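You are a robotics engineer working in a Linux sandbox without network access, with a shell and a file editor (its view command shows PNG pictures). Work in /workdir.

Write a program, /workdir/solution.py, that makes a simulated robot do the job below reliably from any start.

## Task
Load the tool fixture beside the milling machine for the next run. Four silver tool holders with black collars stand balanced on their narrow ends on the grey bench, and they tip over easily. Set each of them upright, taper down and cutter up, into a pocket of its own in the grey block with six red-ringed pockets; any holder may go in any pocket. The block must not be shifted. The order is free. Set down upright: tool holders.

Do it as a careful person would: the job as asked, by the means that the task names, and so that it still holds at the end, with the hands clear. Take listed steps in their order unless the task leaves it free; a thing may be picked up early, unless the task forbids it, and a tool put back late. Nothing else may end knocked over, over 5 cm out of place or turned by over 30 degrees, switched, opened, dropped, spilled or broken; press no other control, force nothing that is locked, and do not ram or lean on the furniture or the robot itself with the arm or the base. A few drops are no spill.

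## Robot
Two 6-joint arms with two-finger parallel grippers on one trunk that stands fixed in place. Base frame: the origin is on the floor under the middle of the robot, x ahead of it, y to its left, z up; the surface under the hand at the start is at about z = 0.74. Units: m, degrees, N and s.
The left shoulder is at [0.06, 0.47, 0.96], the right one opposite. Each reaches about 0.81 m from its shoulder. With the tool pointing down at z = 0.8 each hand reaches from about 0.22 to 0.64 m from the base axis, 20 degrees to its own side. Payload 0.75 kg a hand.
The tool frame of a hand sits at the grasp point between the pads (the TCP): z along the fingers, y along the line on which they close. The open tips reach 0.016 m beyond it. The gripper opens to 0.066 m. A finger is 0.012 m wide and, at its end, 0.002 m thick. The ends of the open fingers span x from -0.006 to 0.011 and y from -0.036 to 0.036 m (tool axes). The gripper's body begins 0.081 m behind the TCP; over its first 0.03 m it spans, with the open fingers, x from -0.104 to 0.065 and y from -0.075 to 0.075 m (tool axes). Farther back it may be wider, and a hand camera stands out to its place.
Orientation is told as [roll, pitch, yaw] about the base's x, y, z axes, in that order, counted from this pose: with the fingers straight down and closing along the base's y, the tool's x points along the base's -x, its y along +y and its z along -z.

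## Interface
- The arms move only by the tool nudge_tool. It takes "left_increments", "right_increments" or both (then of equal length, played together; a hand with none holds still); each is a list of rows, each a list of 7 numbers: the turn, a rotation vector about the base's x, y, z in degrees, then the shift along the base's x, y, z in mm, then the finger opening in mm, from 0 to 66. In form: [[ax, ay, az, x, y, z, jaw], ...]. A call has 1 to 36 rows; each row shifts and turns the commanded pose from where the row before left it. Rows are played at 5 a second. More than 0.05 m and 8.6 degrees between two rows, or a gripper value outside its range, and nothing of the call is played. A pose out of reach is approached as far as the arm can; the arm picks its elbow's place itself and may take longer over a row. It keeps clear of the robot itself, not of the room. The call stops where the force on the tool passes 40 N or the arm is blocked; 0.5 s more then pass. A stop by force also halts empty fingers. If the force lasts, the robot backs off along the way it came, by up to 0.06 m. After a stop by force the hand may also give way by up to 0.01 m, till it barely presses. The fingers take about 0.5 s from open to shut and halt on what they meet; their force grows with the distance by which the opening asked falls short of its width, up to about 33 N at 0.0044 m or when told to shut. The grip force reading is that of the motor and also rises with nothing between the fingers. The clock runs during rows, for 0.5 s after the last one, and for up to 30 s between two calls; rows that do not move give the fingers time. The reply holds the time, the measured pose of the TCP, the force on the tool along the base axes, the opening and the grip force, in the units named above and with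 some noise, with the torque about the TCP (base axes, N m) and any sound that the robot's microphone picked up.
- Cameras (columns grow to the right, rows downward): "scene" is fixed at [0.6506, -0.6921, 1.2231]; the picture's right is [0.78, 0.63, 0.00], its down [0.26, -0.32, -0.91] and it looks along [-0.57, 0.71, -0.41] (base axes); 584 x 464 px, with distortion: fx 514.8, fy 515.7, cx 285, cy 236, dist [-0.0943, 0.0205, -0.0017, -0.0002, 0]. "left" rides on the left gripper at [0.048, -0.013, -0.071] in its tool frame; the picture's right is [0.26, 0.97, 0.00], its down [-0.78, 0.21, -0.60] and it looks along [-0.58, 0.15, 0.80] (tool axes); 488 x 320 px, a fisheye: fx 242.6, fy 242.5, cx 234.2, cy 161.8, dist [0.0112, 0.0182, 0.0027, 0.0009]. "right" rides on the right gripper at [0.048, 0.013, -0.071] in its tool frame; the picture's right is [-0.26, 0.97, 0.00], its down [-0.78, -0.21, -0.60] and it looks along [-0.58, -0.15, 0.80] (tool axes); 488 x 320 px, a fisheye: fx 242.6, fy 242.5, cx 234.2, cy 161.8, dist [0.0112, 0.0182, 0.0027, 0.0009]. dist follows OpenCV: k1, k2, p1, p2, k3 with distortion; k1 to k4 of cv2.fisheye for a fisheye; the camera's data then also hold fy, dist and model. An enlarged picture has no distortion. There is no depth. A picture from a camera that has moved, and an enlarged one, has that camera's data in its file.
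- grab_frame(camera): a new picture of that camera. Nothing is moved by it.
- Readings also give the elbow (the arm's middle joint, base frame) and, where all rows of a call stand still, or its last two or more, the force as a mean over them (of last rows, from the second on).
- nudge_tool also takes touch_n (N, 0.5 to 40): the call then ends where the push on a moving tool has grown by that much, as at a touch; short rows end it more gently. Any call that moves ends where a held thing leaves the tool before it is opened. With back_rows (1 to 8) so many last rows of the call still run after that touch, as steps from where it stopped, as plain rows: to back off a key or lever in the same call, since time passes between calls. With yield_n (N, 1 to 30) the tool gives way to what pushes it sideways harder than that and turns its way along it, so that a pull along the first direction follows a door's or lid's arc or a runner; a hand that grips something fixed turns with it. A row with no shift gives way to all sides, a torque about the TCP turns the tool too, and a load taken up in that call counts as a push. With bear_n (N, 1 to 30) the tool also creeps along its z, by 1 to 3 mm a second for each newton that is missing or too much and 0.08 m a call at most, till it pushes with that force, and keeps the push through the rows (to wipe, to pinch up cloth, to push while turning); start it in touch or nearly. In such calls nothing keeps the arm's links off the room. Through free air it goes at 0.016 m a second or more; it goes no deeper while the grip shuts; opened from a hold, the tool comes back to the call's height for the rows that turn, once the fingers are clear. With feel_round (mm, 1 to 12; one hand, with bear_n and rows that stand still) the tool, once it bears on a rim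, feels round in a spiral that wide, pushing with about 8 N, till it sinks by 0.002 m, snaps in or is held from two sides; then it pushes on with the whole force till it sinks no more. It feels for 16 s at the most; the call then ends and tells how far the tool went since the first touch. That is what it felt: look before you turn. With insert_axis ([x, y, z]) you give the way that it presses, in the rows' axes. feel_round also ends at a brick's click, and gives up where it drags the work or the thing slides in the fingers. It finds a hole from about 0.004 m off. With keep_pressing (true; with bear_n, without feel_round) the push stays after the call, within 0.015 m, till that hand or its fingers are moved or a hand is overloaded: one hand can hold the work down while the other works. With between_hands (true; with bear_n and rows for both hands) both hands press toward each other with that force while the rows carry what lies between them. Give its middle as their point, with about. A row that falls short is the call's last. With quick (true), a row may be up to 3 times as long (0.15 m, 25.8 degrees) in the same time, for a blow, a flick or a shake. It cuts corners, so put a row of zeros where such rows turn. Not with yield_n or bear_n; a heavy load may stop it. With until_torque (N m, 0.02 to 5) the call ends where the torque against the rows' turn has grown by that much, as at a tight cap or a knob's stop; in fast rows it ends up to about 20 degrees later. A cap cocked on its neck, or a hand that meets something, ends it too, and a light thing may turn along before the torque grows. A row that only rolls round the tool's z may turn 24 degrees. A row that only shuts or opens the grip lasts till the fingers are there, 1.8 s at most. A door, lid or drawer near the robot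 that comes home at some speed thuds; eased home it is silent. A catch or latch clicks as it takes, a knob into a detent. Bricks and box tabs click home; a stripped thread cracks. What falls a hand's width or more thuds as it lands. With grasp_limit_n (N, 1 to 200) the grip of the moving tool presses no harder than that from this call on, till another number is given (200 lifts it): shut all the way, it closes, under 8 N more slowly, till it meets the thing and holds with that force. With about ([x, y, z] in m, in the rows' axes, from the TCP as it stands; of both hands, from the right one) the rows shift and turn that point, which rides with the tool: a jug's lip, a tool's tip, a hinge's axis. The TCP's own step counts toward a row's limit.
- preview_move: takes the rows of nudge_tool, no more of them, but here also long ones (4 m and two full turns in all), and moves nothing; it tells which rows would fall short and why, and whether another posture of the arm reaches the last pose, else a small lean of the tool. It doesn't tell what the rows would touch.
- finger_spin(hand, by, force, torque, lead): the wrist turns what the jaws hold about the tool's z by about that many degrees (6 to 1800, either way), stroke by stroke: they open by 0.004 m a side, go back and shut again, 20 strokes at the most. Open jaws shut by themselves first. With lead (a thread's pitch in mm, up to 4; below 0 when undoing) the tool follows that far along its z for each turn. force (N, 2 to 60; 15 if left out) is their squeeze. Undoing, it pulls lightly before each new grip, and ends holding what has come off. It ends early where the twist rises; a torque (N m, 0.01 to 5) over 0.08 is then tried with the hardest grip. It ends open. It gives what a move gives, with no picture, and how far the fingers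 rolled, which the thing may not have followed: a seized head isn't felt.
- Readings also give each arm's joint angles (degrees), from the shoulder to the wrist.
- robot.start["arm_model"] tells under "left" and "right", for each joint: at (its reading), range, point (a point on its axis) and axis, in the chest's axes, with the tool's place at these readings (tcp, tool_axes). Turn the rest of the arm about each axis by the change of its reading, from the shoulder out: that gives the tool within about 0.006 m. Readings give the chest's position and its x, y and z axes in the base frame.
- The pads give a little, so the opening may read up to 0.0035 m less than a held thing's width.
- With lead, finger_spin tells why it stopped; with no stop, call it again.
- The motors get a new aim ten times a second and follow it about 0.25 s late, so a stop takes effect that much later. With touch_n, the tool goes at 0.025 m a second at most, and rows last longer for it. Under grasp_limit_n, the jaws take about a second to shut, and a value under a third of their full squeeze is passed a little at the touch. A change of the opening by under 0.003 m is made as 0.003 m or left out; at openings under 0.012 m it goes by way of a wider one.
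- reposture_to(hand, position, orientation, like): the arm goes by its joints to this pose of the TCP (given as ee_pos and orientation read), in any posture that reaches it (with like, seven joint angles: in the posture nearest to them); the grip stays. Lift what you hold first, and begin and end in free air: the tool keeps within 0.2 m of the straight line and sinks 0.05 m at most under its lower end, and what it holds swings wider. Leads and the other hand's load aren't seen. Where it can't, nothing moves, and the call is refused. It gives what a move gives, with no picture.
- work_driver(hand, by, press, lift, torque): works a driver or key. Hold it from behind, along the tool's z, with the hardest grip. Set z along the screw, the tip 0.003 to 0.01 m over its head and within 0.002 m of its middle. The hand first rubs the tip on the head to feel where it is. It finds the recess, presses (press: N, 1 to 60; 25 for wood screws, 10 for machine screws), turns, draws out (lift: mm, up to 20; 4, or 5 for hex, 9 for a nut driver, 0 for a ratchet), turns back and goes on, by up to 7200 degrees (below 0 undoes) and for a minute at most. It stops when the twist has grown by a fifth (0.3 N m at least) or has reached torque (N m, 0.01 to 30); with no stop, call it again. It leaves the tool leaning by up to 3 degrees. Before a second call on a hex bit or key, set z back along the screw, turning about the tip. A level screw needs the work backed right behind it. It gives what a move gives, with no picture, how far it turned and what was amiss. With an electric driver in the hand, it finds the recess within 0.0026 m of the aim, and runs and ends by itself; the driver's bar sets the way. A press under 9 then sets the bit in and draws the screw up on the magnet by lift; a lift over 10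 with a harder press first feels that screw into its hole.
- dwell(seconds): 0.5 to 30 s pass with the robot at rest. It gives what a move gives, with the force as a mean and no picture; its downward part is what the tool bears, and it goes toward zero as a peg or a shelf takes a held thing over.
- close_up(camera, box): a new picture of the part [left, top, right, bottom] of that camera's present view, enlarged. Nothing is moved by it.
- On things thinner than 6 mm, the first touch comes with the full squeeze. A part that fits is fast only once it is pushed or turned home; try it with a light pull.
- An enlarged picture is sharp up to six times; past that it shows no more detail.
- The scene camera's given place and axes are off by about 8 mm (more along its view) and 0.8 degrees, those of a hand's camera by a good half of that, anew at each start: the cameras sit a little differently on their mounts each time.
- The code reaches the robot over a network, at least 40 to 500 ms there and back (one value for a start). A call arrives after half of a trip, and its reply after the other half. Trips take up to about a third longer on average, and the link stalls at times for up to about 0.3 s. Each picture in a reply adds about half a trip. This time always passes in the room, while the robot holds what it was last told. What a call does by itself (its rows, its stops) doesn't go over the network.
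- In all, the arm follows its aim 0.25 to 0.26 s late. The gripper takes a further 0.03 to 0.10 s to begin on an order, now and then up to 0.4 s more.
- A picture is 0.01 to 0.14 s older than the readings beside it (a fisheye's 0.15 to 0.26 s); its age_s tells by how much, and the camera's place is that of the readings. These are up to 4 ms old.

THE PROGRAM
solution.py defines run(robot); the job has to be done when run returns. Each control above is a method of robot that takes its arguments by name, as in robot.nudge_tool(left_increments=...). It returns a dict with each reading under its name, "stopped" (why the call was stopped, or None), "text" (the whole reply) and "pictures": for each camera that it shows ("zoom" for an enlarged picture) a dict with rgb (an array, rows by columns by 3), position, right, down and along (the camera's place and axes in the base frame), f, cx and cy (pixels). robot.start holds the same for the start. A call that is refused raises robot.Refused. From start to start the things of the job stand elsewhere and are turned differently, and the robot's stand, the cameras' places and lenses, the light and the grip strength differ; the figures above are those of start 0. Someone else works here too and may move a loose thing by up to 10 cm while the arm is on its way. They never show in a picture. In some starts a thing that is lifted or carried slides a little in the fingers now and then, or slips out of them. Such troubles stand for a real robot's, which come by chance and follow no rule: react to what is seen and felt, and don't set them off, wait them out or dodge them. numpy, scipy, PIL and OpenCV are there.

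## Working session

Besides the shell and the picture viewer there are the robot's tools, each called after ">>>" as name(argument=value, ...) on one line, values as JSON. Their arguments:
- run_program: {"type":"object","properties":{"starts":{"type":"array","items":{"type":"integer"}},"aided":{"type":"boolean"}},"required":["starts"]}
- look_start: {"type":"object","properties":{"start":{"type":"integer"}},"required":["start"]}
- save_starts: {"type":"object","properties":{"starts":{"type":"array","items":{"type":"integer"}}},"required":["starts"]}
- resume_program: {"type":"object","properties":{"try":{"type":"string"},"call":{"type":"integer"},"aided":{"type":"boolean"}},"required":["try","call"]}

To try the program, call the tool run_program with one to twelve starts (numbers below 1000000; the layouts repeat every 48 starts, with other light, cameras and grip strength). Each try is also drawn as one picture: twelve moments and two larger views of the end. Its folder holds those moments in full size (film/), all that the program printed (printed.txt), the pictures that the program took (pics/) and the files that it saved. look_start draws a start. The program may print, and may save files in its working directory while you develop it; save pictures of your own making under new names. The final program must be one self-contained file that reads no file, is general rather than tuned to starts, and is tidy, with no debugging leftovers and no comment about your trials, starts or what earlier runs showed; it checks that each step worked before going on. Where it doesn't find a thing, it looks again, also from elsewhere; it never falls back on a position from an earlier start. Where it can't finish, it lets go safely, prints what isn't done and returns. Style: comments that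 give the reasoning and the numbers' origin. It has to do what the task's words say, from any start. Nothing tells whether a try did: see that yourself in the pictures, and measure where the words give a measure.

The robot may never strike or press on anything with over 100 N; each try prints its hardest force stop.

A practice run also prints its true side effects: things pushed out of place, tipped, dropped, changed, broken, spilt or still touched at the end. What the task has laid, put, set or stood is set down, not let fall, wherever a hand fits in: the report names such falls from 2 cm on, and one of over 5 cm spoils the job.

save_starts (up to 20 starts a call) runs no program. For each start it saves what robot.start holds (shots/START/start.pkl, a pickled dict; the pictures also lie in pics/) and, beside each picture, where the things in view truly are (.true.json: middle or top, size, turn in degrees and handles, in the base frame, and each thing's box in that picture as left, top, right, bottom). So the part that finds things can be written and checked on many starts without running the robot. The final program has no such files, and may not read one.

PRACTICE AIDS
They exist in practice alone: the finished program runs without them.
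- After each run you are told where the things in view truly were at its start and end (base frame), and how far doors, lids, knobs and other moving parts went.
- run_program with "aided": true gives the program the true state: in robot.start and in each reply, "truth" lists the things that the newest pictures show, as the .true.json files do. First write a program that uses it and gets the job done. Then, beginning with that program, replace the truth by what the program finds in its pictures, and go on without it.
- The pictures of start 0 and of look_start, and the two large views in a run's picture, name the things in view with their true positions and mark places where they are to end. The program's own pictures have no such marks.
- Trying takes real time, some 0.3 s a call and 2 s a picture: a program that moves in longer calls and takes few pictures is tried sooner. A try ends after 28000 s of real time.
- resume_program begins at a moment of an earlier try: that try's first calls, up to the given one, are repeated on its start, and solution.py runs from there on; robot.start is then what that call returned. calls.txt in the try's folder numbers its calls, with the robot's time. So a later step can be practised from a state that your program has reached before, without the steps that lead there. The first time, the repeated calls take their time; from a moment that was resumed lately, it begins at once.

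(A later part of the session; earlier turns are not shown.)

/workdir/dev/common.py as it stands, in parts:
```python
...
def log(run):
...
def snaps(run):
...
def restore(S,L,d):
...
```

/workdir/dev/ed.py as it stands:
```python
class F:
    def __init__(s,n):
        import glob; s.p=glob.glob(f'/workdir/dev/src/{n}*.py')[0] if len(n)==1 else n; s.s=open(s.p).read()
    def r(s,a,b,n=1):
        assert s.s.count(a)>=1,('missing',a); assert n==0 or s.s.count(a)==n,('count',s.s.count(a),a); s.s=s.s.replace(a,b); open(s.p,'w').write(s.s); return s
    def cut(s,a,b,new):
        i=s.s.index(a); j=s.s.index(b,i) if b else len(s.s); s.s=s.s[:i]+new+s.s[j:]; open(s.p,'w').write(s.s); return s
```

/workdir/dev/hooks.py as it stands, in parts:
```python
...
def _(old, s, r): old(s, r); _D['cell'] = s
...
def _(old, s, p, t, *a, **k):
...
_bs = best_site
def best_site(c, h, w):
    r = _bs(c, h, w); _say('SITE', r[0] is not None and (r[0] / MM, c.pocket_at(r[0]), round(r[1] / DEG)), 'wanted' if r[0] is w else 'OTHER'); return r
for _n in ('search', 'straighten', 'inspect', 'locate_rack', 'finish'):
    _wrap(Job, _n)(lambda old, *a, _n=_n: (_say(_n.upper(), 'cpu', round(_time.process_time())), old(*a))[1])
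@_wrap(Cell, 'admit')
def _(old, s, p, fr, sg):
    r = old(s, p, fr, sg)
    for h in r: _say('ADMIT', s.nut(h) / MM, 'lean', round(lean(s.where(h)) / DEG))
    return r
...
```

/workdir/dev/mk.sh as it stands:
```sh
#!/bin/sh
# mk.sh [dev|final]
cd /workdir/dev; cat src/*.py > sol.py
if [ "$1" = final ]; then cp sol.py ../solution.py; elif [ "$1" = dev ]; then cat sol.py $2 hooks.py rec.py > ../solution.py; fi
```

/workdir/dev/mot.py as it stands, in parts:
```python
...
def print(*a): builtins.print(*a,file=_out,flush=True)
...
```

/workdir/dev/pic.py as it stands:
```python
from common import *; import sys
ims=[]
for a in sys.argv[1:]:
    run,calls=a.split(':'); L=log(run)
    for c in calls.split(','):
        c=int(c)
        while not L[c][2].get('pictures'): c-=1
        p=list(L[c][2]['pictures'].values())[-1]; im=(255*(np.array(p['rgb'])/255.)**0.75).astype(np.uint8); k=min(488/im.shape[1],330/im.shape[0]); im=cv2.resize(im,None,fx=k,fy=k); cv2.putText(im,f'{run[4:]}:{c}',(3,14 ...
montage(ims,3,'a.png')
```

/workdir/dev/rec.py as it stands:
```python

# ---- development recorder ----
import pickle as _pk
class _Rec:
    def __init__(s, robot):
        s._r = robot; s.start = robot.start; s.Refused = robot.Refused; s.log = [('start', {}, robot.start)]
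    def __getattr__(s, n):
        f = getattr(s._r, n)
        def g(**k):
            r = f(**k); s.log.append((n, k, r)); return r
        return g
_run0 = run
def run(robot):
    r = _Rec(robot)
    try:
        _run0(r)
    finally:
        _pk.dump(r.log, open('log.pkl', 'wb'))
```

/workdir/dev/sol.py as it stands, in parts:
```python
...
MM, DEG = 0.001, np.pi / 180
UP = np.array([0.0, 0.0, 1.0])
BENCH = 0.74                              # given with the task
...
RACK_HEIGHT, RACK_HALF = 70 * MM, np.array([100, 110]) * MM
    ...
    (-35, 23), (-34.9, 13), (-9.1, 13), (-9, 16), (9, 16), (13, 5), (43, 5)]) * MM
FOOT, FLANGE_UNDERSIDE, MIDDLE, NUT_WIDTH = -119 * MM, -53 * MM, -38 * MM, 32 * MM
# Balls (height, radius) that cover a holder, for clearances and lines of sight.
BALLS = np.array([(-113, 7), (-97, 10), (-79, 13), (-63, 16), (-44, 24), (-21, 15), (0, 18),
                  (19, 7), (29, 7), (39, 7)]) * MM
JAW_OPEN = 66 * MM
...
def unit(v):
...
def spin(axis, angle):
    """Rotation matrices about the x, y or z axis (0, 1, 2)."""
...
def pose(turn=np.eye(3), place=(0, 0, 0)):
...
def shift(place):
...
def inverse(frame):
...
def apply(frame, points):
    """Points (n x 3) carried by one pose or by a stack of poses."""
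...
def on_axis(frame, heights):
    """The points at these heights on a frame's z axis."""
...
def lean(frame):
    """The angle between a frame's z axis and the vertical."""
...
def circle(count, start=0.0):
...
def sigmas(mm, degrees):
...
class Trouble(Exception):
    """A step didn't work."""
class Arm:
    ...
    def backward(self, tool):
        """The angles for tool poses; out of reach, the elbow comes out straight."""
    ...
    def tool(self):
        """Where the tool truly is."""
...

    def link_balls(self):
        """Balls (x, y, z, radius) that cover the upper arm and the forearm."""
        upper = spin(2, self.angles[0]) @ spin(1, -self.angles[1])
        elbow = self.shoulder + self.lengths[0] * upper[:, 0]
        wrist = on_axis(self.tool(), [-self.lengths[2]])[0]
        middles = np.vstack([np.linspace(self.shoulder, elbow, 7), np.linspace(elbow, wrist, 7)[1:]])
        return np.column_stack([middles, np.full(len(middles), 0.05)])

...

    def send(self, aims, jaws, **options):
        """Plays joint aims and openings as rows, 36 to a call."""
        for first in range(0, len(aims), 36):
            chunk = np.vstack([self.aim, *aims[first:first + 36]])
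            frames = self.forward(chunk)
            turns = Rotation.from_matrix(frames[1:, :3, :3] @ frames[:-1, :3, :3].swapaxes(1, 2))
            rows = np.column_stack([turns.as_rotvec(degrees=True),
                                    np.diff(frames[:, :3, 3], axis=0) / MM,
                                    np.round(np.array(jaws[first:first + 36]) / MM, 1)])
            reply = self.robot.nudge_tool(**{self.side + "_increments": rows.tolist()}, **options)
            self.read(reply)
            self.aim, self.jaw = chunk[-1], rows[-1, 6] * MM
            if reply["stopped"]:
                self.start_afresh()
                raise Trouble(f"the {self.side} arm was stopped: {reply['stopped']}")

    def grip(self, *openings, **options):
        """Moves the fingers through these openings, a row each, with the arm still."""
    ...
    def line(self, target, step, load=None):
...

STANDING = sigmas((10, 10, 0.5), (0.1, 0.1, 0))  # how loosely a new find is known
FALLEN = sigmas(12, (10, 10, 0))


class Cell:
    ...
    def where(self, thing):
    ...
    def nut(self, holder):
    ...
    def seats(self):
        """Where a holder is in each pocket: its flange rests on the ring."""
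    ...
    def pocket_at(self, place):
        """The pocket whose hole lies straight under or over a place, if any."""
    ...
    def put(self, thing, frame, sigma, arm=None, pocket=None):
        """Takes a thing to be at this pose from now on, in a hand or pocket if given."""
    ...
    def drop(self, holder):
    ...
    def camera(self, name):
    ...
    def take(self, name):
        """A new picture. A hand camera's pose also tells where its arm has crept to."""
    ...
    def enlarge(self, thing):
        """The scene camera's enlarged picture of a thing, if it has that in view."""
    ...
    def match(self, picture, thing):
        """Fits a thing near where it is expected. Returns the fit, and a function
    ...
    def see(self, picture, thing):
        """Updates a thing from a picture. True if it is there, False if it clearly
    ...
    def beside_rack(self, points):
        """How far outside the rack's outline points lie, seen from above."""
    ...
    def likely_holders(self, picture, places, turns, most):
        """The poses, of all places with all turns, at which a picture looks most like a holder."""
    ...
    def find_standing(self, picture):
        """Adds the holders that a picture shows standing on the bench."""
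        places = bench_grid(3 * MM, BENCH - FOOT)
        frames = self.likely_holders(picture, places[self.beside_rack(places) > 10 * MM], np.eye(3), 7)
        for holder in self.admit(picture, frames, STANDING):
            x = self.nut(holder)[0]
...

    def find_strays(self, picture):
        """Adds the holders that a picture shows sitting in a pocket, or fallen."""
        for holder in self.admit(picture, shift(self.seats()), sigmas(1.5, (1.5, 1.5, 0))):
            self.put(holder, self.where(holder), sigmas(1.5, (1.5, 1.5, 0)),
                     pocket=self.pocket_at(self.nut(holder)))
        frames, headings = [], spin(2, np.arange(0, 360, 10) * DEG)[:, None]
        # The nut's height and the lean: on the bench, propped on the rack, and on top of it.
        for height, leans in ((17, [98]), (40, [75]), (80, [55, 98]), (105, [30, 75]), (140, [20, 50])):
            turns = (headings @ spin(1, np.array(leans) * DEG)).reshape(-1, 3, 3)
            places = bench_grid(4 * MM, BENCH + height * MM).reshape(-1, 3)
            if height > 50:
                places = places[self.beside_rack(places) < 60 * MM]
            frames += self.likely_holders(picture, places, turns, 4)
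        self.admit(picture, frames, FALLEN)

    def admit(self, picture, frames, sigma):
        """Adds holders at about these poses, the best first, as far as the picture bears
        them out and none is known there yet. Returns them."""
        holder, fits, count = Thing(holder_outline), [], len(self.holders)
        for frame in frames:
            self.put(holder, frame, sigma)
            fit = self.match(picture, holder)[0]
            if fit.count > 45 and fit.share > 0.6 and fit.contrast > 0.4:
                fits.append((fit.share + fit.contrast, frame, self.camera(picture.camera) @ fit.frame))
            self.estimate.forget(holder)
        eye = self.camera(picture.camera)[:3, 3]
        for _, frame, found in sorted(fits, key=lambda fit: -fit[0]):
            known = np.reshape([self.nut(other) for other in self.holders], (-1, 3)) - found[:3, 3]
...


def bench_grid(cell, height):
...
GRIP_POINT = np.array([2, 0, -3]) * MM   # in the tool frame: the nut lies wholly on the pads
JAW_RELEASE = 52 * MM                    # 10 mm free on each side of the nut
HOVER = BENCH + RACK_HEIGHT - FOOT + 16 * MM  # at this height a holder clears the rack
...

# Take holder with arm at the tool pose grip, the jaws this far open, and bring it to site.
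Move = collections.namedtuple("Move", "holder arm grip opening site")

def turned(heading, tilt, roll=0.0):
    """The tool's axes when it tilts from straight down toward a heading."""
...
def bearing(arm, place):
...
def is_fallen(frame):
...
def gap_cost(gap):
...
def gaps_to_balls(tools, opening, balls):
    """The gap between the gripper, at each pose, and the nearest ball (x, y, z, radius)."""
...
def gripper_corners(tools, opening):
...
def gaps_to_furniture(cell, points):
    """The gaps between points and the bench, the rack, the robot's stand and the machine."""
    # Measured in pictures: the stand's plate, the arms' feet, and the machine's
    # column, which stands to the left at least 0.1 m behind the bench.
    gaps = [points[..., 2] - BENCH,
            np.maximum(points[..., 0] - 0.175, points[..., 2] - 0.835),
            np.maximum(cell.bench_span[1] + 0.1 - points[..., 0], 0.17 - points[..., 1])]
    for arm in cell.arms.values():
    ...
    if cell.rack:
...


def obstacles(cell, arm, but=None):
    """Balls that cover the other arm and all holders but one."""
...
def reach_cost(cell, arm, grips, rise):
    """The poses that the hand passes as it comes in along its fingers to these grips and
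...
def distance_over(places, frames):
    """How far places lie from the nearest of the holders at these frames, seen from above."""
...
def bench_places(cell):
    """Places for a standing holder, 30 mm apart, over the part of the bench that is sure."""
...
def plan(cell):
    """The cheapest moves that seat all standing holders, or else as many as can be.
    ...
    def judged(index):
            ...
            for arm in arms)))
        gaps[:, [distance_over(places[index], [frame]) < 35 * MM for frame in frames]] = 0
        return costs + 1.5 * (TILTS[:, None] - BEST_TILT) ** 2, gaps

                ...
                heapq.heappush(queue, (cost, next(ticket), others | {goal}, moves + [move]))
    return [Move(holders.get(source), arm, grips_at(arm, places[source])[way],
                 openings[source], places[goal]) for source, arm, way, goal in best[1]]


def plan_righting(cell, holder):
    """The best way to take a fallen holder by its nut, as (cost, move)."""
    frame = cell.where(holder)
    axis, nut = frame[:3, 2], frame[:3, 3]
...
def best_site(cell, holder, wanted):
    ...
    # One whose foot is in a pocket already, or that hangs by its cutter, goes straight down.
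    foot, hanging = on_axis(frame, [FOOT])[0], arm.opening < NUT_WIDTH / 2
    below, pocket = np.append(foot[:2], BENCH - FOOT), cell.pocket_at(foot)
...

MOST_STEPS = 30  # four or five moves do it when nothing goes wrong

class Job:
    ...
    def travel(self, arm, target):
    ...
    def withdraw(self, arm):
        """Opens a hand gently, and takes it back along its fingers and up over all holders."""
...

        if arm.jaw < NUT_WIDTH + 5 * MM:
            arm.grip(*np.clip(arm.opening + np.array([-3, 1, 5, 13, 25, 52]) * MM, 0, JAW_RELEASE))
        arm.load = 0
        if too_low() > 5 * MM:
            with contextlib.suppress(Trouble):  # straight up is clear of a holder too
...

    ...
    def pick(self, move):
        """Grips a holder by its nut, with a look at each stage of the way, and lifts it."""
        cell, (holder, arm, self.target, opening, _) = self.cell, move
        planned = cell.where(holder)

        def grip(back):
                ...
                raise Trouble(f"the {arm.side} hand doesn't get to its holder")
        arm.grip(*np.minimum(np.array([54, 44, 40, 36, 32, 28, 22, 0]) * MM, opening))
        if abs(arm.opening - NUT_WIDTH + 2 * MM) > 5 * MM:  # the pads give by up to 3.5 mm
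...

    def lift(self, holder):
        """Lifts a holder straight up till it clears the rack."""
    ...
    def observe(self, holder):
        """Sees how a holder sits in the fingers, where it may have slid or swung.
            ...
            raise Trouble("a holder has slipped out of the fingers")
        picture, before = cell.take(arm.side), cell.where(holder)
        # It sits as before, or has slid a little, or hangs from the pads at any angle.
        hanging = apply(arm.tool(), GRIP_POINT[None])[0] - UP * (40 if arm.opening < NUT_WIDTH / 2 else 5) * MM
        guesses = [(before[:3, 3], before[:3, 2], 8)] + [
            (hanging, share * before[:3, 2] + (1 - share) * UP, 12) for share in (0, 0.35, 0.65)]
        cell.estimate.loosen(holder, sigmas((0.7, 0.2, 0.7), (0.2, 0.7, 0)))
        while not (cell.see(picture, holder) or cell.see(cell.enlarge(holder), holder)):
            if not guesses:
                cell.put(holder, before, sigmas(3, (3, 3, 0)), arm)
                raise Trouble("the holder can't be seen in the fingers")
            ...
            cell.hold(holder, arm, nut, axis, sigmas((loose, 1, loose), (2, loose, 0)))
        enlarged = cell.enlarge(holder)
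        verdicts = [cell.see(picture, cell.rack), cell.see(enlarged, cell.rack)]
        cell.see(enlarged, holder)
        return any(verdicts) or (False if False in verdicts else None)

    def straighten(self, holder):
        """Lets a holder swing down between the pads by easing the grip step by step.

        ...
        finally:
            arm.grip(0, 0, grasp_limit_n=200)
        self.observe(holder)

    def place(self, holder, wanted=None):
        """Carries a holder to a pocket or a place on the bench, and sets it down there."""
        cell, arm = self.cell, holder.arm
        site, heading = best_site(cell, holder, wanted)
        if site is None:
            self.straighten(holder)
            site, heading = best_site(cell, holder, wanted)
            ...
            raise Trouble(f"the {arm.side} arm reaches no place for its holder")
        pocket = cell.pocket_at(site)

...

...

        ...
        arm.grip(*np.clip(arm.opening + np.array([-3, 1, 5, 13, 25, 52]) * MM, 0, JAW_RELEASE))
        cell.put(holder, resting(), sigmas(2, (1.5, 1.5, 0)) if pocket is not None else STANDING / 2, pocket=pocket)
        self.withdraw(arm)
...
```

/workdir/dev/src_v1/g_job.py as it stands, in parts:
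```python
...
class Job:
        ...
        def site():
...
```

View /workdir/dev/a.png

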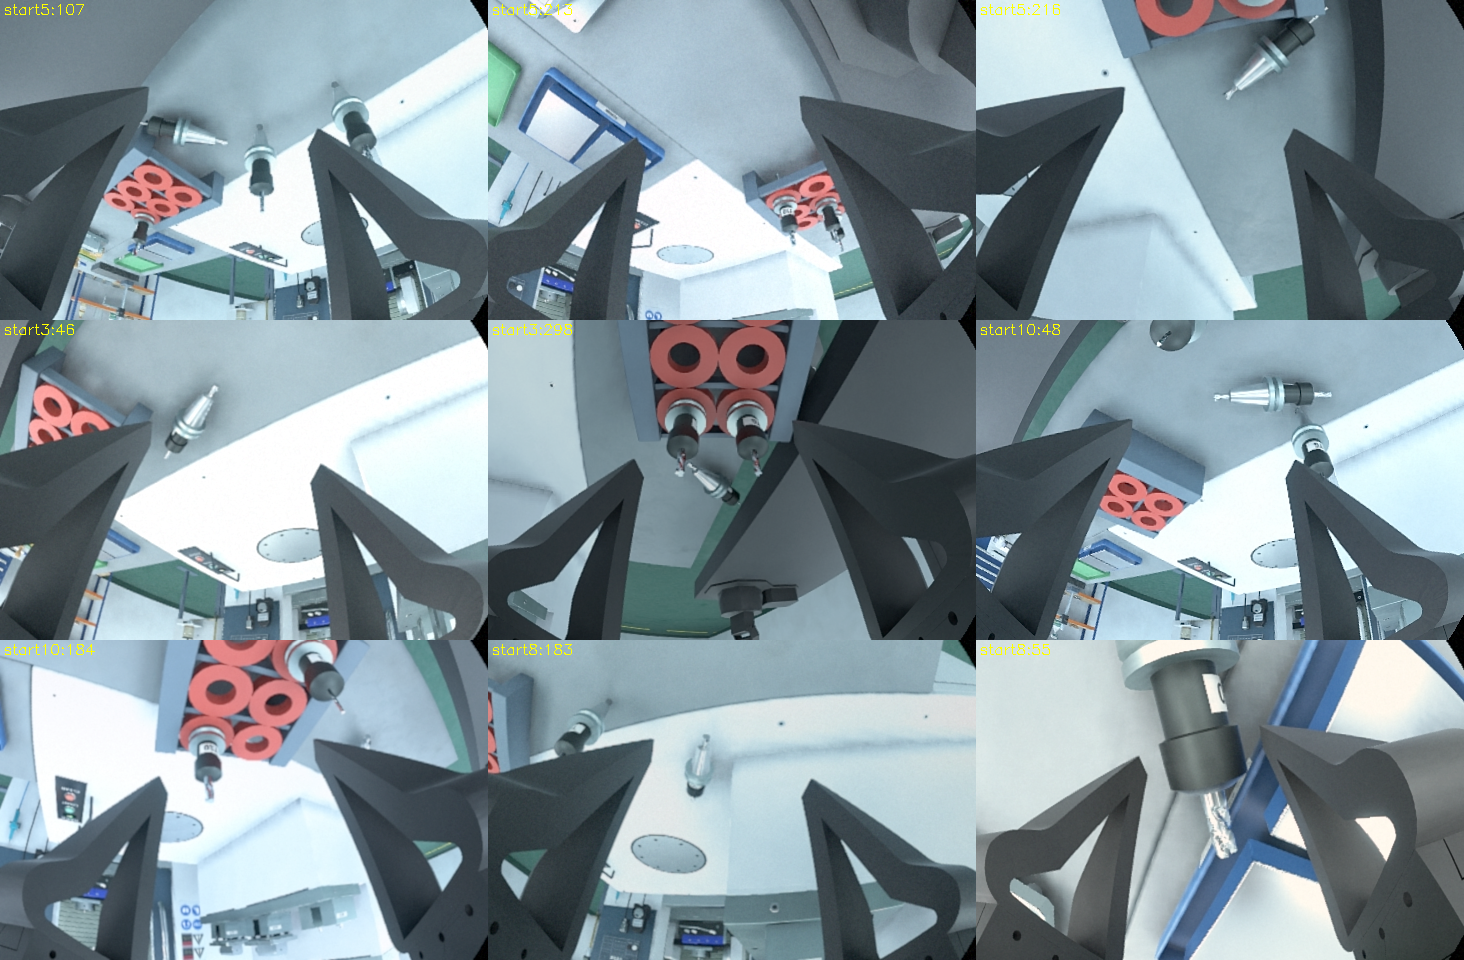

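```bash
cd /workdir/dev; cat > rg.sh <<'E'
#!/bin/sh
# rg.sh run from to [grep -v pattern]
awk -v a=$2 -v b=$3 '{n=substr($1,2)+0} n>=a && n<=b' /workdir/runs/$1/dbg.txt | grep -v -E "${4:-zzzz}" | sed -E 's/ +/ /g; s/\[ /[/g; s/ \]/]/g; s/ upd \[[^]]*\]//; s/ foot \[[^]]*\]//' | cut -c1-170
E
chmod +x rg.sh; ./rg.sh 012_start3 150 180 "rack|None"; ./rg.sh 012_start3 212 254 "rack|None|sz"
```

```text
[150] PICK h2 left swing/tilt/roll [-156. -18. 0.] open 52 at [467.9 392.9 761.3] lean 90
[151] move r to [300. -440. 1100.] miss [-0.4 -0.6 3.5] 0.5deg F [0.3 -0.6 -9.] w 65.5 el 92 t 346.2
[152] move l to [431.7 483.2 967.3] miss [-0.5 1.2 -1.3] 0.6deg F [-14.2 -1.8 -2.5] w 66.0 el 95 t 350.2
[153] see l h2 True 166/0.67/0.84 sur 2.3 err [-9.8 5.6 -0.] tilt 90/90.4 z 0.731
[154] grip l 52 -> 52.0 N 0.0
[155] move l to [447. 387.5 820.1] miss [1.5 2.7 0.7] 0.7deg F [-12.6 3.2 5.2] w 52.0 el 110 t 358.4
[156] see l h2 True 181/0.76/0.85 sur 0.7 err [-9.9 5.5 -0.] tilt 90/90.4 z 0.731
[157] move l to [457.4 389.9 786.8] miss [0.4 -1.8 1.5] 0.3deg F [-12.5 2.9 5.3] w 52.0 el 109 t 360.6
[158] see l h2 True 171/0.85/0.87 sur 0.7 err [-9.9 5.4 0.1] tilt 90/90.4 z 0.731
[159] move l to [464.9 391.5 763.2] miss [0.7 -0.4 0.6] 0.2deg F [-11.3 3.1 7.4] w 52.0 el 107 t 362.9
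[160] see l h2 True 139/0.94/0.90 sur 1.0 err [-10. 5.6 0.] tilt 90/90.5 z 0.731
[161] grip l 0 -> 31.0 N 32.9
[162] see l h2 True 101/0.91/0.92 sur 1.2 err [-10.1 5.7 -0.4] tilt 90/90.5 z 0.731 nut [1.3 0.4 1.1] ax [71. 1.]
[163] see sz h2 True 125/0.88/0.77 sur 3.9 err [-8.4 6. -0.5] tilt 90/90.1 z 0.731 nut [2.4 0.1 1.4] ax [71.3 1.]
[164] move l to [466.1 392.5 945.5] miss [-1. -0.6 -2.1] 0.6deg F [0.4 -0.7 -16.] w 31.0 el 98 t 370.3
[166] see sz h2 False 146/0.16/0.43 sur 1.7 err [-11.4 5.5 12.5] tilt 74/90.2 z 0.877 nut [2.4 0.1 1.4] ax [71.3 1.]
[166] see l h2 True 132/0.90/0.89 sur 2.0 err [-11.2 4.8 0.] tilt 74/74.5 z 0.877 nut [0.5 0.4 3.1] ax [87. 0.2]
[167] see sz h2 True 168/0.85/0.83 sur 3.6 err [-8.8 5.8 -0.5] tilt 74/74.0 z 0.877 nut [1.4 0.1 3.] ax [87.4 0.2]
[167] SITE False wanted
[167] STRAIGHTEN cpu 137
[168] move l to [340. 280. 960.] miss [0.2 0.3 0.] 0.7deg F [-14.1 7.4 -6.8] w 31.0 el 90 t 375.3
[169] grip l 0 -> 31.0 N 16.6
[170] grip l 0 -> 31.2 N 13.4
[171] grip l 0 -> 31.2 N 12.9
[172] grip l 0 -> 31.2 N 9.6
[173] grip l 0 -> 31.2 N 10.1
[174] grip l 0 -> 31.0 N 31.8
[175] see l h2 False 132/0.22/0.33 sur 1.8 err [-39. -11.6 60.7] tilt 15/116.4 z 0.827 nut [1.4 0.1 3.] ax [87.4 0.2]
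[176] see sz h2 False 160/0.13/0.29 sur 2.2 err [-39. -11.6 60.7] tilt 15/116.4 z 0.827 nut [1.4 0.1 3.] ax [87.4 0.2]
[177] see sz h2 False 150/0.15/0.30 sur 4.7 err [-39. -11.7 60.7] tilt 15/116.4 z 0.827 nut [1.4 0.1 3.] ax [87.4 -0.]
[177] see l h2 True 131/0.95/0.86 sur 1.7 err [-6.8 4.6 -0.8] tilt 15/14.8 z 0.827 nut [-2.4 0.1 13.2] ax [-38.5 0.2]
[178] see sz h2 True 174/0.92/0.89 sur 0.8 err [-6.7 3.9 -0.] tilt 15/14.5 z 0.827 nut [-2.2 0. 13.1] ax [-38.4 0.2]
[178] SITE (array([320.1, -73.6, 863.6]), 5, -34) OTHER
[179] move l to [311.9 -68.1 953.8] miss [0.1 1. -0.9] 0.5deg F [-5.2 23. -6.5] w 31.0 el 64 t 390.4
[213] move l to [427.1 -8.6 952.9] miss [-1. -1.6 4.3] 0.5deg F [0.8 -1.2 -10.2] w 31.0 el 32 t 448.4
[214] see l h1 False 123/0.23/0.46 sur 2.3 err [-1.6 13. 25.5] tilt 52/89.5 z 0.849 nut [2.2 0.1 9.1] ax [71.7 0.5]
[217] see l h1 True 100/0.94/0.86 sur 2.3 err [-2.2 4.1 -1.2] tilt 52/52.1 z 0.85 nut [1.3 0.1 11.6] ax [70.5 0.3]
[219] TROUBLE the left arm was stopped: stopped in row 3 (left hand): the force on the tool passed its limit at 40 N (the readings are from after the stop); the commanded
[219] move l to [335.5 270.3 947.2] miss [87.5 -278.3 9.8] 144.0deg F [-21.4 24.1 -10.7] w 31.0 el 34 t 451.7
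[220] grip l 0 -> 31.0 N 31.7
[221] see l h1 True 100/0.94/0.86 sur 0.7 err [-2.4 4.6 -0.3] tilt 52/51.9 z 0.848 nut [1.5 0.1 11.2] ax [70.4 0.3]
[223] TROUBLE the left arm was stopped: stopped in row 4 (left hand): the force on the tool passed its limit at 40 N (the readings are from after the stop); the commanded
[223] move l to [257.8 287.6 947.3] miss [165.7 -294.4 5.1] 77.5deg F [-2. 3.7 -1.] w 31.0 el 37 t 455.2
[224] grip l 0 -> 31.0 N 31.5
[225] see l h1 True 100/0.93/0.89 sur 0.6 err [-3.4 4.2 0.3] tilt 51/50.9 z 0.842 nut [1.4 0.2 11.3] ax [70.4 0.3]
[227] TROUBLE the left arm was stopped: stopped in row 4 (left hand): the force on the tool passed its limit at 40 N (the readings are from after the stop); the commanded
[227] move l to [393.4 211.3 947.4] miss [27.7 -217.7 -5.1] 134.3deg F [-19.1 24.4 -10.] w 31.0 el 41 t 458.7
[228] grip l 0 -> 31.0 N 31.4
[229] see l h1 True 100/0.91/0.89 sur 0.5 err [-3. 4.7 0.3] tilt 50/50.4 z 0.832 nut [1.4 0.2 11.4] ax [70.4 0.3]
[231] move l to [419.7 -5.6 954.9] miss [1.5 -3.3 7.] 1.9deg F [-0.9 1.2 -14.1] w 31.0 el 40 t 462.4
[232] see l h1 True 100/0.89/0.88 sur 0.6 err [-3.2 4.4 -0.] tilt 48/48.2 z 0.849 nut [1.3 0.2 11.4] ax [70.4 0.3]
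[234] move l to [344.7 290. 947.6] miss [-0.3 -0.1 8.] 1.7deg F [-8.9 -1.4 -0.7] w 31.0 el 105 t 468.4
[235] see l h1 True 100/0.91/0.78 sur 0.2 err [-6.7 3.3 0.4] tilt 2/1.8 z 0.832 nut [1.3 0.2 11.3] ax [70.2 0.4]
[237] move l to [344.7 289.9 947.6] miss [0.1 -0.2 1.7] 0.2deg F [-4.8 1.1 1.4] w 31.0 el 105 t 470.6
[238] move l to [344.7 289.9 901.6] miss [-1.2 -0.4 0.5] 0.3deg F [3.4 0.3 2.1] w 31.0 el 106 t 473.0
[239] see l h1 True 100/0.84/0.75 sur 0.2 err [-6.5 3.3 0.] tilt 0/0.2 z 0.779 nut [1.3 0.2 11.2] ax [70.2 0.4]
[241] move l to [344.7 290. 901.7] miss [-1.1 -0.2 -0.2] 0.4deg F [-12.5 -0.7 0.5] w 31.0 el 106 t 474.5
[242] move l to [344.7 290. 875.7] miss [-0.2 -0.5 -0.5] 0.2deg F [-8.7 0. 2.8] w 31.0 el 106 t 476.5
[243] see l h1 True 100/0.90/0.81 sur 0.1 err [-7. 3.5 -0.1] tilt 0/0.2 z 0.753 nut [1.2 0.2 11.4] ax [70.3 0.3]
[245] move l to [344.7 290.1 875.9] miss [0. -0.6 -0.5] 0.3deg F [2.7 -1. -10.5] w 31.0 el 106 t 478.0
[246] move l to [344.7 290.1 861.9] miss [-0. 0.3 0.7] 0.2deg F [-10.1 1.3 4.7] w 31.0 el 106 t 480.1
[247] move l to [344.7 290.1 860.9] miss [0.8 0.5 1.3] 0.1deg F [-10.6 1.9 10.3] w 31.0 el 106 t 481.1
[248] see l h1 True 100/0.88/0.92 sur 0.1 err [-6.2 3.1 -0.4] tilt 0/0.1 z 0.74 nut [1.1 0.2 11.4] ax [70.3 0.3]
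[250] grip l 52 -> 52.2 N 0.0
[251] move l to [368.8 341.9 879.8] miss [-1.3 -0.2 0.] 0.5deg F [-6.4 -1.8 -6.2] w 52.2 el 100 t 486.4
[252] move l to [367.4 341.6 1012.4] miss [-0.2 0.8 -0.7] 0.6deg F [-0.9 -1. -10.3] w 52.2 el 96 t 489.0
[253] grip l 66 -> 66.0 N 0.0
[254] see l h0 True 140/0.76/0.74 sur 1.6 err [-0.6 3.9 0.9] tilt 0/0.3 z 0.744
[254] see l h1 True 149/0.81/0.76 sur 0.4 err [-6.3 2.5 -0.] tilt 0/0.0 z 0.74
[254] see l h2 True 199/0.72/0.68 sur 0.9 err [-1.6 2.7 0.4] tilt 0/0.2 z 0.744
[254] PICK h1 left swing/tilt/roll [-49.6 34. 0.] open 66 at [339.7 279.5 859.] lean 0
```

```bash
cd /workdir/dev; export OMP_NUM_THREADS=1 OPENBLAS_NUM_THREADS=1; python3 - <<'E'
from ed import F
F('a').r("FOOT, FLANGE_UNDERSIDE, MIDDLE, NUT_WIDTH = -119 * MM, -53 * MM, -38 * MM, 32 * MM","FOOT, FLANGE_UNDERSIDE, FLANGE, NUT, CUTTER = np.array([-119, -53, -42, 0, 38]) * MM\nWIDTH = {FLANGE: 46 * MM, NUT: 32 * MM, CUTTER: 10 * MM}")
F('d').r("def send(self, aims, jaws, **options):","def send(self, aims, jaws):").r(''', **options)''',''')''',0
).r('''    def link_balls(self):''','''    def gripped(self):
        """The part of a holder on which the fingers have closed, told by its width."""
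        return min(WIDTH, key=lambda part: abs(WIDTH[part] - self.opening))

    def link_balls(self):''')
f=F('f')
f.r('''# Take holder with arm at the tool pose grip, the jaws this far open, and bring it to site.
Move = collections.namedtuple("Move", "holder arm grip opening site")''','''# Take holder by a part, with arm at the tool pose grip and the jaws this far open, to site.
Move = collections.namedtuple("Move", "holder part arm grip opening site")''')
f.r("Move(holders.get(source), arm,","Move(holders.get(source), NUT, arm,")
f.r("JAW_RELEASE = 52 * MM                    # 10 mm free on each side of the nut","JAW_RELEASE = WIDTH[NUT] + 20 * MM       # wider, the fingers would meet a neighbour")
f.r('''    # column, which stands to the left at least 0.1 m behind the bench.
''','''    # column, which stands to the left at least 0.1 m behind the bench.
    column = max([cell.bench_span[1] + 0.1] + [
        on_axis(cell.where(holder), [FLANGE])[0, 0] + 35 * MM for holder in cell.holders])
''').r("np.maximum(cell.bench_span[1] + 0.1 - points[..., 0],","np.maximum(column - points[..., 0],")
f.r('''        gaps[:, [distance_over(places[index], [frame]) < 35 * MM for frame in frames]] = 0
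''','''        if index in goals:
            gaps[:, [distance_over(places[index], [frame]) < 35 * MM for frame in frames]] = 0
''')
f.cut("def plan_righting(","def best_site(",'''def plan_righting(cell, holder, part):
    """The best way to take a fallen holder by this part, as (cost, move).

    By its nut it can be turned upright. By its flange, at its middle of weight, it
    can only be laid down again where the nut is easier to get at."""
    frame = cell.where(holder)
    axis, place = frame[:3, 2], on_axis(frame, [part])[0]
    # The hand heads toward the cutter or the foot, tilts in the holder's upright plane,
    # rolls about its axis, and stays back so far that the fingertips clear what it lies on.
    way, tilt, roll, back = (values.ravel() for values in np.meshgrid(
        (1, -1), np.arange(-50, 61, 8) * DEG, np.arange(-48, 49, 8) * DEG, np.arange(0, 11, 2) * MM))
    turns = (Rotation.from_rotvec(np.outer(roll, axis)).as_matrix()
             @ turned(np.arctan2(way * axis[1], way * axis[0]), tilt))
    grips = pose(turns, place) @ shift(-GRIP_POINT - np.outer(back, UP))
    awkward = 4 * roll ** 2 + (back / (6 * MM)) ** 3
    final = tilt + way * lean(frame)  # the tool's tilt when the holder is upright
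    if part == NUT:  # past 66 degrees no pocket is in reach, and past the ends not even the bench
        awkward += np.interp(final / DEG, (-70, 0, 55, 75, 100), (6, 0, 0, 2, 5), np.inf, np.inf)
    else:            # at a small angle the cutter would meet the gripper's body
        awkward += np.where(np.abs(np.cos(final)) > 0.7, np.inf, 9 + 2 * tilt ** 2)
    # The rack's rim can come between the gripper's corners, so it counts as a row of balls.
    rim = circle(80)[:, :2] / np.abs(circle(80)).max(1, keepdims=True) * RACK_HALF
    rim = apply(cell.where(cell.rack), np.pad(rim, ((0, 0), (0, 1))))
    rim = np.column_stack(np.broadcast_arrays(*rim.T[:2], BENCH + RACK_HEIGHT - 2 * MM, 0))
    options = [(np.inf, None)]
    for arm, play in itertools.product(cell.arms.values(), np.array([10, 7, 4.5]) * MM):
        opening = min(WIDTH[part] + 2 * play, JAW_OPEN)
        tools, cost = reach_cost(cell, arm, grips, max(HOVER - place[2], 0))
        gaps = gaps_to_furniture(cell, gripper_corners(tools, opening)).min(0)
        tips = gripper_corners(np.eye(4), opening)[:, 2] > 0
        cost += awkward + gap_cost(gaps[:, ~tips].min(-1)) + gap_cost(5 * gaps[:, tips].min(-1))
        chosen = np.flatnonzero(cost < np.inf)
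        if len(chosen):
            gaps = gaps_to_balls(tools[:, chosen], opening, np.vstack([rim, obstacles(cell, arm, holder)]))
            cost = cost[chosen] + gap_cost(play) + gap_cost(gaps.min(0))
            options.append((cost.min(), Move(holder, part, arm, grips[chosen[cost.argmin()]], opening, None)))
    return min(options, key=lambda option: option[0])


def next_move(cell):
    """A fallen holder comes first if it is easy to take, else when the others are out of its way."""
    fallen = [holder for holder in cell.holders if holder.pocket is None and is_fallen(cell.where(holder))]
    cost, righting = min((plan_righting(cell, holder, part) for holder in fallen for part in (NUT, FLANGE)),
                         key=lambda option: option[0], default=(np.inf, None))
    return righting if cost < 10 else next(iter(plan(cell)), righting)


def best_bed(cell, holder):
    """A pose in which to lay a held holder down: with room all round it, and so that
    the same arm can then take it by its nut from the cutter's side."""
    arm, places = holder.arm, bench_places(cell)
    places[:, 2] = BENCH + WIDTH[FLANGE] / 2
    in_hand = inverse(arm.tool()) @ cell.where(holder)
    # The holder's frame heads as the tool does, so it lies down forward or backward.
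    headings = bearing(arm, places) + np.arange(-150, 151, 15)[:, None] * DEG
    beds = (pose(spin(2, headings) @ spin(1, np.copysign(90 * DEG, -in_hand[0, 2])), places)
            @ shift(-UP * FLANGE)).reshape(-1, 4, 4)
    regrips = pose(turned(np.arctan2(beds[:, 1, 2], beds[:, 0, 2]), -26 * DEG), beds[:, :3, 3])
    balls = on_axis(beds, BALLS[:, 0])
    others = [cell.where(other) for other in cell.holders if other is not holder]
    room = (np.minimum(cell.beside_rack(balls), distance_over(balls, others)) - BALLS[:, 1]).min(-1)
    costs = [gap_cost(room / 4) + 20 * np.abs(beds[:, 0, 3] - 0.4)]
    for grips in (beds @ inverse(in_hand), regrips):
        tools, cost = reach_cost(cell, arm, grips, HOVER - BENCH)
        corners = gripper_corners(shift(UP * 20 * MM) @ grips, JAW_OPEN)  # the tips may be low
        costs.append(cost + gap_cost(gaps_to_furniture(cell, corners).min(-1))
                     + gap_cost(gaps_to_balls(tools, JAW_OPEN, obstacles(cell, arm, holder)).min(0)))
    cost = costs[0] + costs[1] + np.minimum(costs[2], 15)
    if cost.min() == np.inf:
        raise Trouble(f"the {arm.side} arm reaches no place for its holder")
    return beds[cost.argmin()]


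''')
f.r("arm.opening < NUT_WIDTH / 2","arm.gripped() == CUTTER")
g=F('g')
g.r('''        if arm.jaw < NUT_WIDTH + 5 * MM:
            arm.grip(*np.clip(arm.opening + np.array([-3, 1, 5, 13, 25, 52]) * MM, 0, JAW_RELEASE))
        arm.load = 0
''','''        if arm.jaw < WIDTH[NUT]:
            free = max(JAW_RELEASE, WIDTH[arm.gripped()] + 14 * MM)
            arm.grip(*np.clip(arm.opening + np.array([-3, 1, 5, 13, 25, 52]) * MM, 0, free))
        arm.load = 0
''')
g.r('''        arm.grip(*np.clip(arm.opening + np.array([-3, 1, 5, 13, 25, 52]) * MM, 0, JAW_RELEASE))
        cell.put''','''        cell.put''')
g.r("(holder, arm, self.target, opening, _)","(holder, part, arm, self.target, opening, _)").r("Grips a holder by its nut, with","Grips a holder, with")
g.cut("        arm.grip(*np.minimum(np.array([54","        frame = cell.where(holder)",'''        arm.grip(*np.minimum(WIDTH[part] + np.array([22, 12, 8, 4, 0, -4, -10]) * MM, opening), 0)
        if abs(arm.opening - WIDTH[part] + 2 * MM) > 4 * MM:  # the pads give by up to 3.5 mm
            raise Trouble("the fingers didn't close where they should")
''')
g.r('''        hanging = apply(arm.tool(), GRIP_POINT[None])[0] - UP * (40 if arm.opening < NUT_WIDTH / 2 else 5) * MM
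        guesses = [(before[:3, 3], before[:3, 2], 8)] + [
            (hanging, share * before[:3, 2] + (1 - share) * UP, 12) for share in (0, 0.35, 0.65)]
''','''        pads = apply(arm.tool(), GRIP_POINT[None])[0] - UP * 5 * MM
        axes = [unit(share * before[:3, 2] + (1 - share) * UP) for share in (0, 0.65, 0.35)]
        guesses = [(before[:3, 3], before[:3, 2], 8)] + [
            (pads - axis * arm.gripped(), axis, 12) for axis in axes]
''')
g.r("        picture, before = cell.take(arm.side), cell.where(holder)\n","        picture, enlarged, before = cell.take(arm.side), cell.enlarge(holder), cell.where(holder)\n"
).r("while not (cell.see(picture, holder) or cell.see(cell.enlarge(holder), holder)):","while not any([cell.see(picture, holder), cell.see(enlarged, holder)]):"
).r("        enlarged = cell.enlarge(holder)\n        verdicts","        verdicts").r("        cell.see(enlarged, holder)\n        return any","        return any")
g.cut("    def straighten(","    def place(",'''    def lay_down(self, holder):
        """Lays a holder that can't be set upright from its present grip on the bench."""
        cell, arm = self.cell, holder.arm
        bed = best_bed(cell, holder)

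        def over(height):
            return shift(UP * height) @ bed @ inverse(cell.where(holder)) @ arm.tool()

        self.target = over(0)
        self.lift(holder)
        self.travel(arm, over(0.15))
        for height, step in ((30 * MM, 15 * MM), (1 * MM, 6 * MM)):
            self.observe(holder)
            arm.line(over(height), step)
        arm.line(over(0), 4 * MM, load=0)
        cell.put(holder, bed, sigmas(6, (6, 6, 0)))  # it may roll a little
        self.withdraw(arm)

''')
g.cut("        site, heading = best_site(cell, holder, wanted)\n        if site is None:\n            self.straighten","        pocket = cell.pocket_at(site)",'''        site, heading = best_site(cell, holder, wanted) if arm.gripped() != FLANGE else (None, None)
        if site is None:
            return self.lay_down(holder)
''')
g.r("                arm.grip(0, 0, grasp_limit_n=200)\n","                arm.grip(0, 0)\n").r("MOST_STEPS = 30","MOST_STEPS = 40")
e=F('e')
e.r('''STANDING = sigmas((10, 10, 0.5), (0.1, 0.1, 0))  # how loosely a new find is known
FALLEN = sigmas(12, (10, 10, 0))
''','''# How loosely a holder is known when it is first found, in its own axes.
STANDING, SEATED = sigmas((10, 10, 0.5), (0.1, 0.1, 0)), sigmas(2, (1.5, 1.5, 0))
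LYING, PROPPED = sigmas((3, 8, 8), (8, 4, 0)), sigmas(12, (10, 10, 0))
''')
e.cut("    def find_strays(","    def admit(",'''    def find_strays(self, picture):
        """Adds the holders that a hand camera's picture shows sitting in a pocket, or fallen."""
        for holder in self.admit(picture, [(seat, SEATED) for seat in shift(self.seats())]):
            self.put(holder, self.where(holder), SEATED, pocket=self.pocket_at(self.nut(holder)))
        guesses, headings = [], spin(2, np.arange(0, 360, 10) * DEG)[:, None]
        # The nut's height and the lean: lying on the bench, propped up, and on top of the rack.
        for height, leans in ((20, [94]), (45, [75]), (80, [55, 94]), (105, [30, 75]), (140, [20, 50])):
            turns = (headings @ spin(1, np.array(leans) * DEG)).reshape(-1, 3, 3)
            places = bench_grid(4 * MM, BENCH + height * MM).reshape(-1, 3)
            # Among so many poses, some would fit clutter that is far off and blurred.
            near = np.linalg.norm(places - self.camera(picture.camera)[:3, 3], axis=1) < 0.48
            places = places[near & (self.beside_rack(places) < (1 if height < 50 else 60 * MM))]
            guesses += [(frame, LYING if height == 20 else PROPPED)
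                        for frame in self.likely_holders(picture, places, turns, 5)]
        self.admit(picture, guesses)

''')
e.r("self.admit(picture, frames, STANDING)","self.admit(picture, [(frame, STANDING) for frame in frames])")
e.r('''    def admit(self, picture, frames, sigma):
        """Adds holders at about these poses, the best''','''    def admit(self, picture, guesses):
        """Adds holders at these guesses (pose, sigma), the best''').r("        for frame in frames:\n            self.put(holder","        for frame, sigma in guesses:\n            self.put(holder"
).r("fit.contrast, frame, self.camera","fit.contrast, frame, sigma, self.camera").r("for _, frame, found in","for _, frame, sigma, found in")
g.r("sigmas(2, (1.5, 1.5, 0)) if pocket is not None else STANDING / 2","STANDING if pocket is None else SEATED")
F('hooks.py').r("'straighten'","'lay_down'").r("def _(old, s, p, fr, sg):\n    r = old(s, p, fr, sg)","def _(old, s, p, fr):\n    r = old(s, p, fr)")
E
./mk.sh; cat > v9.py <<'E'
from common import *; import sol as S, sys, time, glob
np.set_printoptions(precision=0,suppress=True)
def cases(run):
    L=log(run); done=set()
    for d in snaps(run):
        if d['cam']=='scene' or d['call'] in done or not d['things'][2] or d['call']<20: continue
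        done.add(d['call']); c,p,t=restore(S,L,d); eye=c.camera(p.camera)[:3,3]
        if any(h.arm for h in c.holders) or eye[2]<1.0: continue
        T=[x for x in L[d['call']][2]['truth'] if x['name']=='tool holder']
        for h in list(c.holders):
            if S.is_fallen(c.where(h)): c.drop(h)
        if len(c.holders)<4: yield d,c,p,eye,T
if __name__=='__main__':
  for run in sys.argv[1:]:
    out=[]
    for d,c,p,eye,T in cases(run):
        n=len(c.holders); t0=time.time(); c.find_strays(p); new=c.holders[n:]; s=''
        for h in new:
            f=c.match(p,h)[0]; e=min([np.linalg.norm(S.on_axis(c.where(h),[-0.038])[0]-x['centre']) for x in T],default=1)
            s+=f"{'+' if e<0.03 else 'PHANTOM'}{f.share:.2f}/{f.contrast:.2f}/{e*1000:.0f} "
        for x in T:
            r=np.linalg.norm(eye-x['centre'])
            if x['tilt']>8 and r<0.48 and not any(np.linalg.norm(S.on_axis(c.where(h),[-0.038])[0]-x['centre'])<0.03 for h in new): s+='MISS '
        if s: out.append(f"[{d['call']}]{s}")
    print(run,''.join(out),round(time.time()-t0,1))
E
python3 v9.py 012_start5 012_start10 & python3 v9.py 012_start3 012_start8; wait
```

```text
012_start5 [46]+0.82/0.84/10 [48]+0.79/0.86/9 [107]+0.69/0.55/9 [120]PHANTOM0.66/0.86/30 MISS [124]MISS [127]MISS [129]+0.75/0.67/3 [131]MISS [133]MISS [167]+0.69/0.71/3 [203]MISS [207]MISS [216]+0.70/0.73/4 [222]MISS [224]MISS [226]MISS [228]MISS [230]PHANTOM0.67/0.74/102 MISS [233]MISS  8.1
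012_start10 [48]+0.79/0.86/4 [140]+0.87/0.89/4 +0.84/0.82/2 [142]+0.84/0.86/5 +0.81/0.83/4  8.5Traceback (most recent call last):
  File "/workdir/dev/v9.py", line 17, in <module>
    n=len(c.holders); t0=time.time(); c.find_strays(p); new=c.holders[n:]; s=''
                                      ~~~~~~~~~~~~~^^^
  File "/workdir/dev/sol.py", line 926, in find_strays
    for frame in self.likely_holders(picture, places, turns, 5)]
                 ~~~~~~~~~~~~~~~~~~~^^^^^^^^^^^^^^^^^^^^^^^^^^^
  File "/workdir/dev/sol.py", line 875, in likely_holders
    dark = sample(picture.darkness, picture.project(apply(to_camera, places)[:, None] + around))
  File "/workdir/dev/sol.py", line 203, in sample
    return np.concatenate([  # remap takes at most 32767 rows at a time
           ~~~~~~~~~~~~~~^^^^^^^^^^^^^^^^^^^^^^^^^^^^^^^^^^^^^^^^^^^^^^
        cv2.remap(image, pixels[i:i + 30000], None, cv2.INTER_LINEAR,
        ^^^^^^^^^^^^^^^^^^^^^^^^^^^^^^^^^^^^^^^^^^^^^^^^^^^^^^^^^^^^^
                  borderMode=cv2.BORDER_CONSTANT, borderValue=(np.nan,) * 3)
                  ^^^^^^^^^^^^^^^^^^^^^^^^^^^^^^^^^^^^^^^^^^^^^^^^^^^^^^^^^^
        for i in range(0, len(pixels), 30000)])
        ^^^^^^^^^^^^^^^^^^^^^^^^^^^^^^^^^^^^^^^
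ValueError: need at least one array to concatenate
```

```bash
cd /workdir/dev; python3 - <<'E'
from ed import F
F('b').r('''        for i in range(0, len(pixels), 30000)])''','''        for i in range(0, len(pixels), 30000)] or [pixels[..., 0]])''')
E
./mk.sh; python3 pic.py 012_start5:120,124,127,131,207,222,224,228,230
```

```text
(no output)
```

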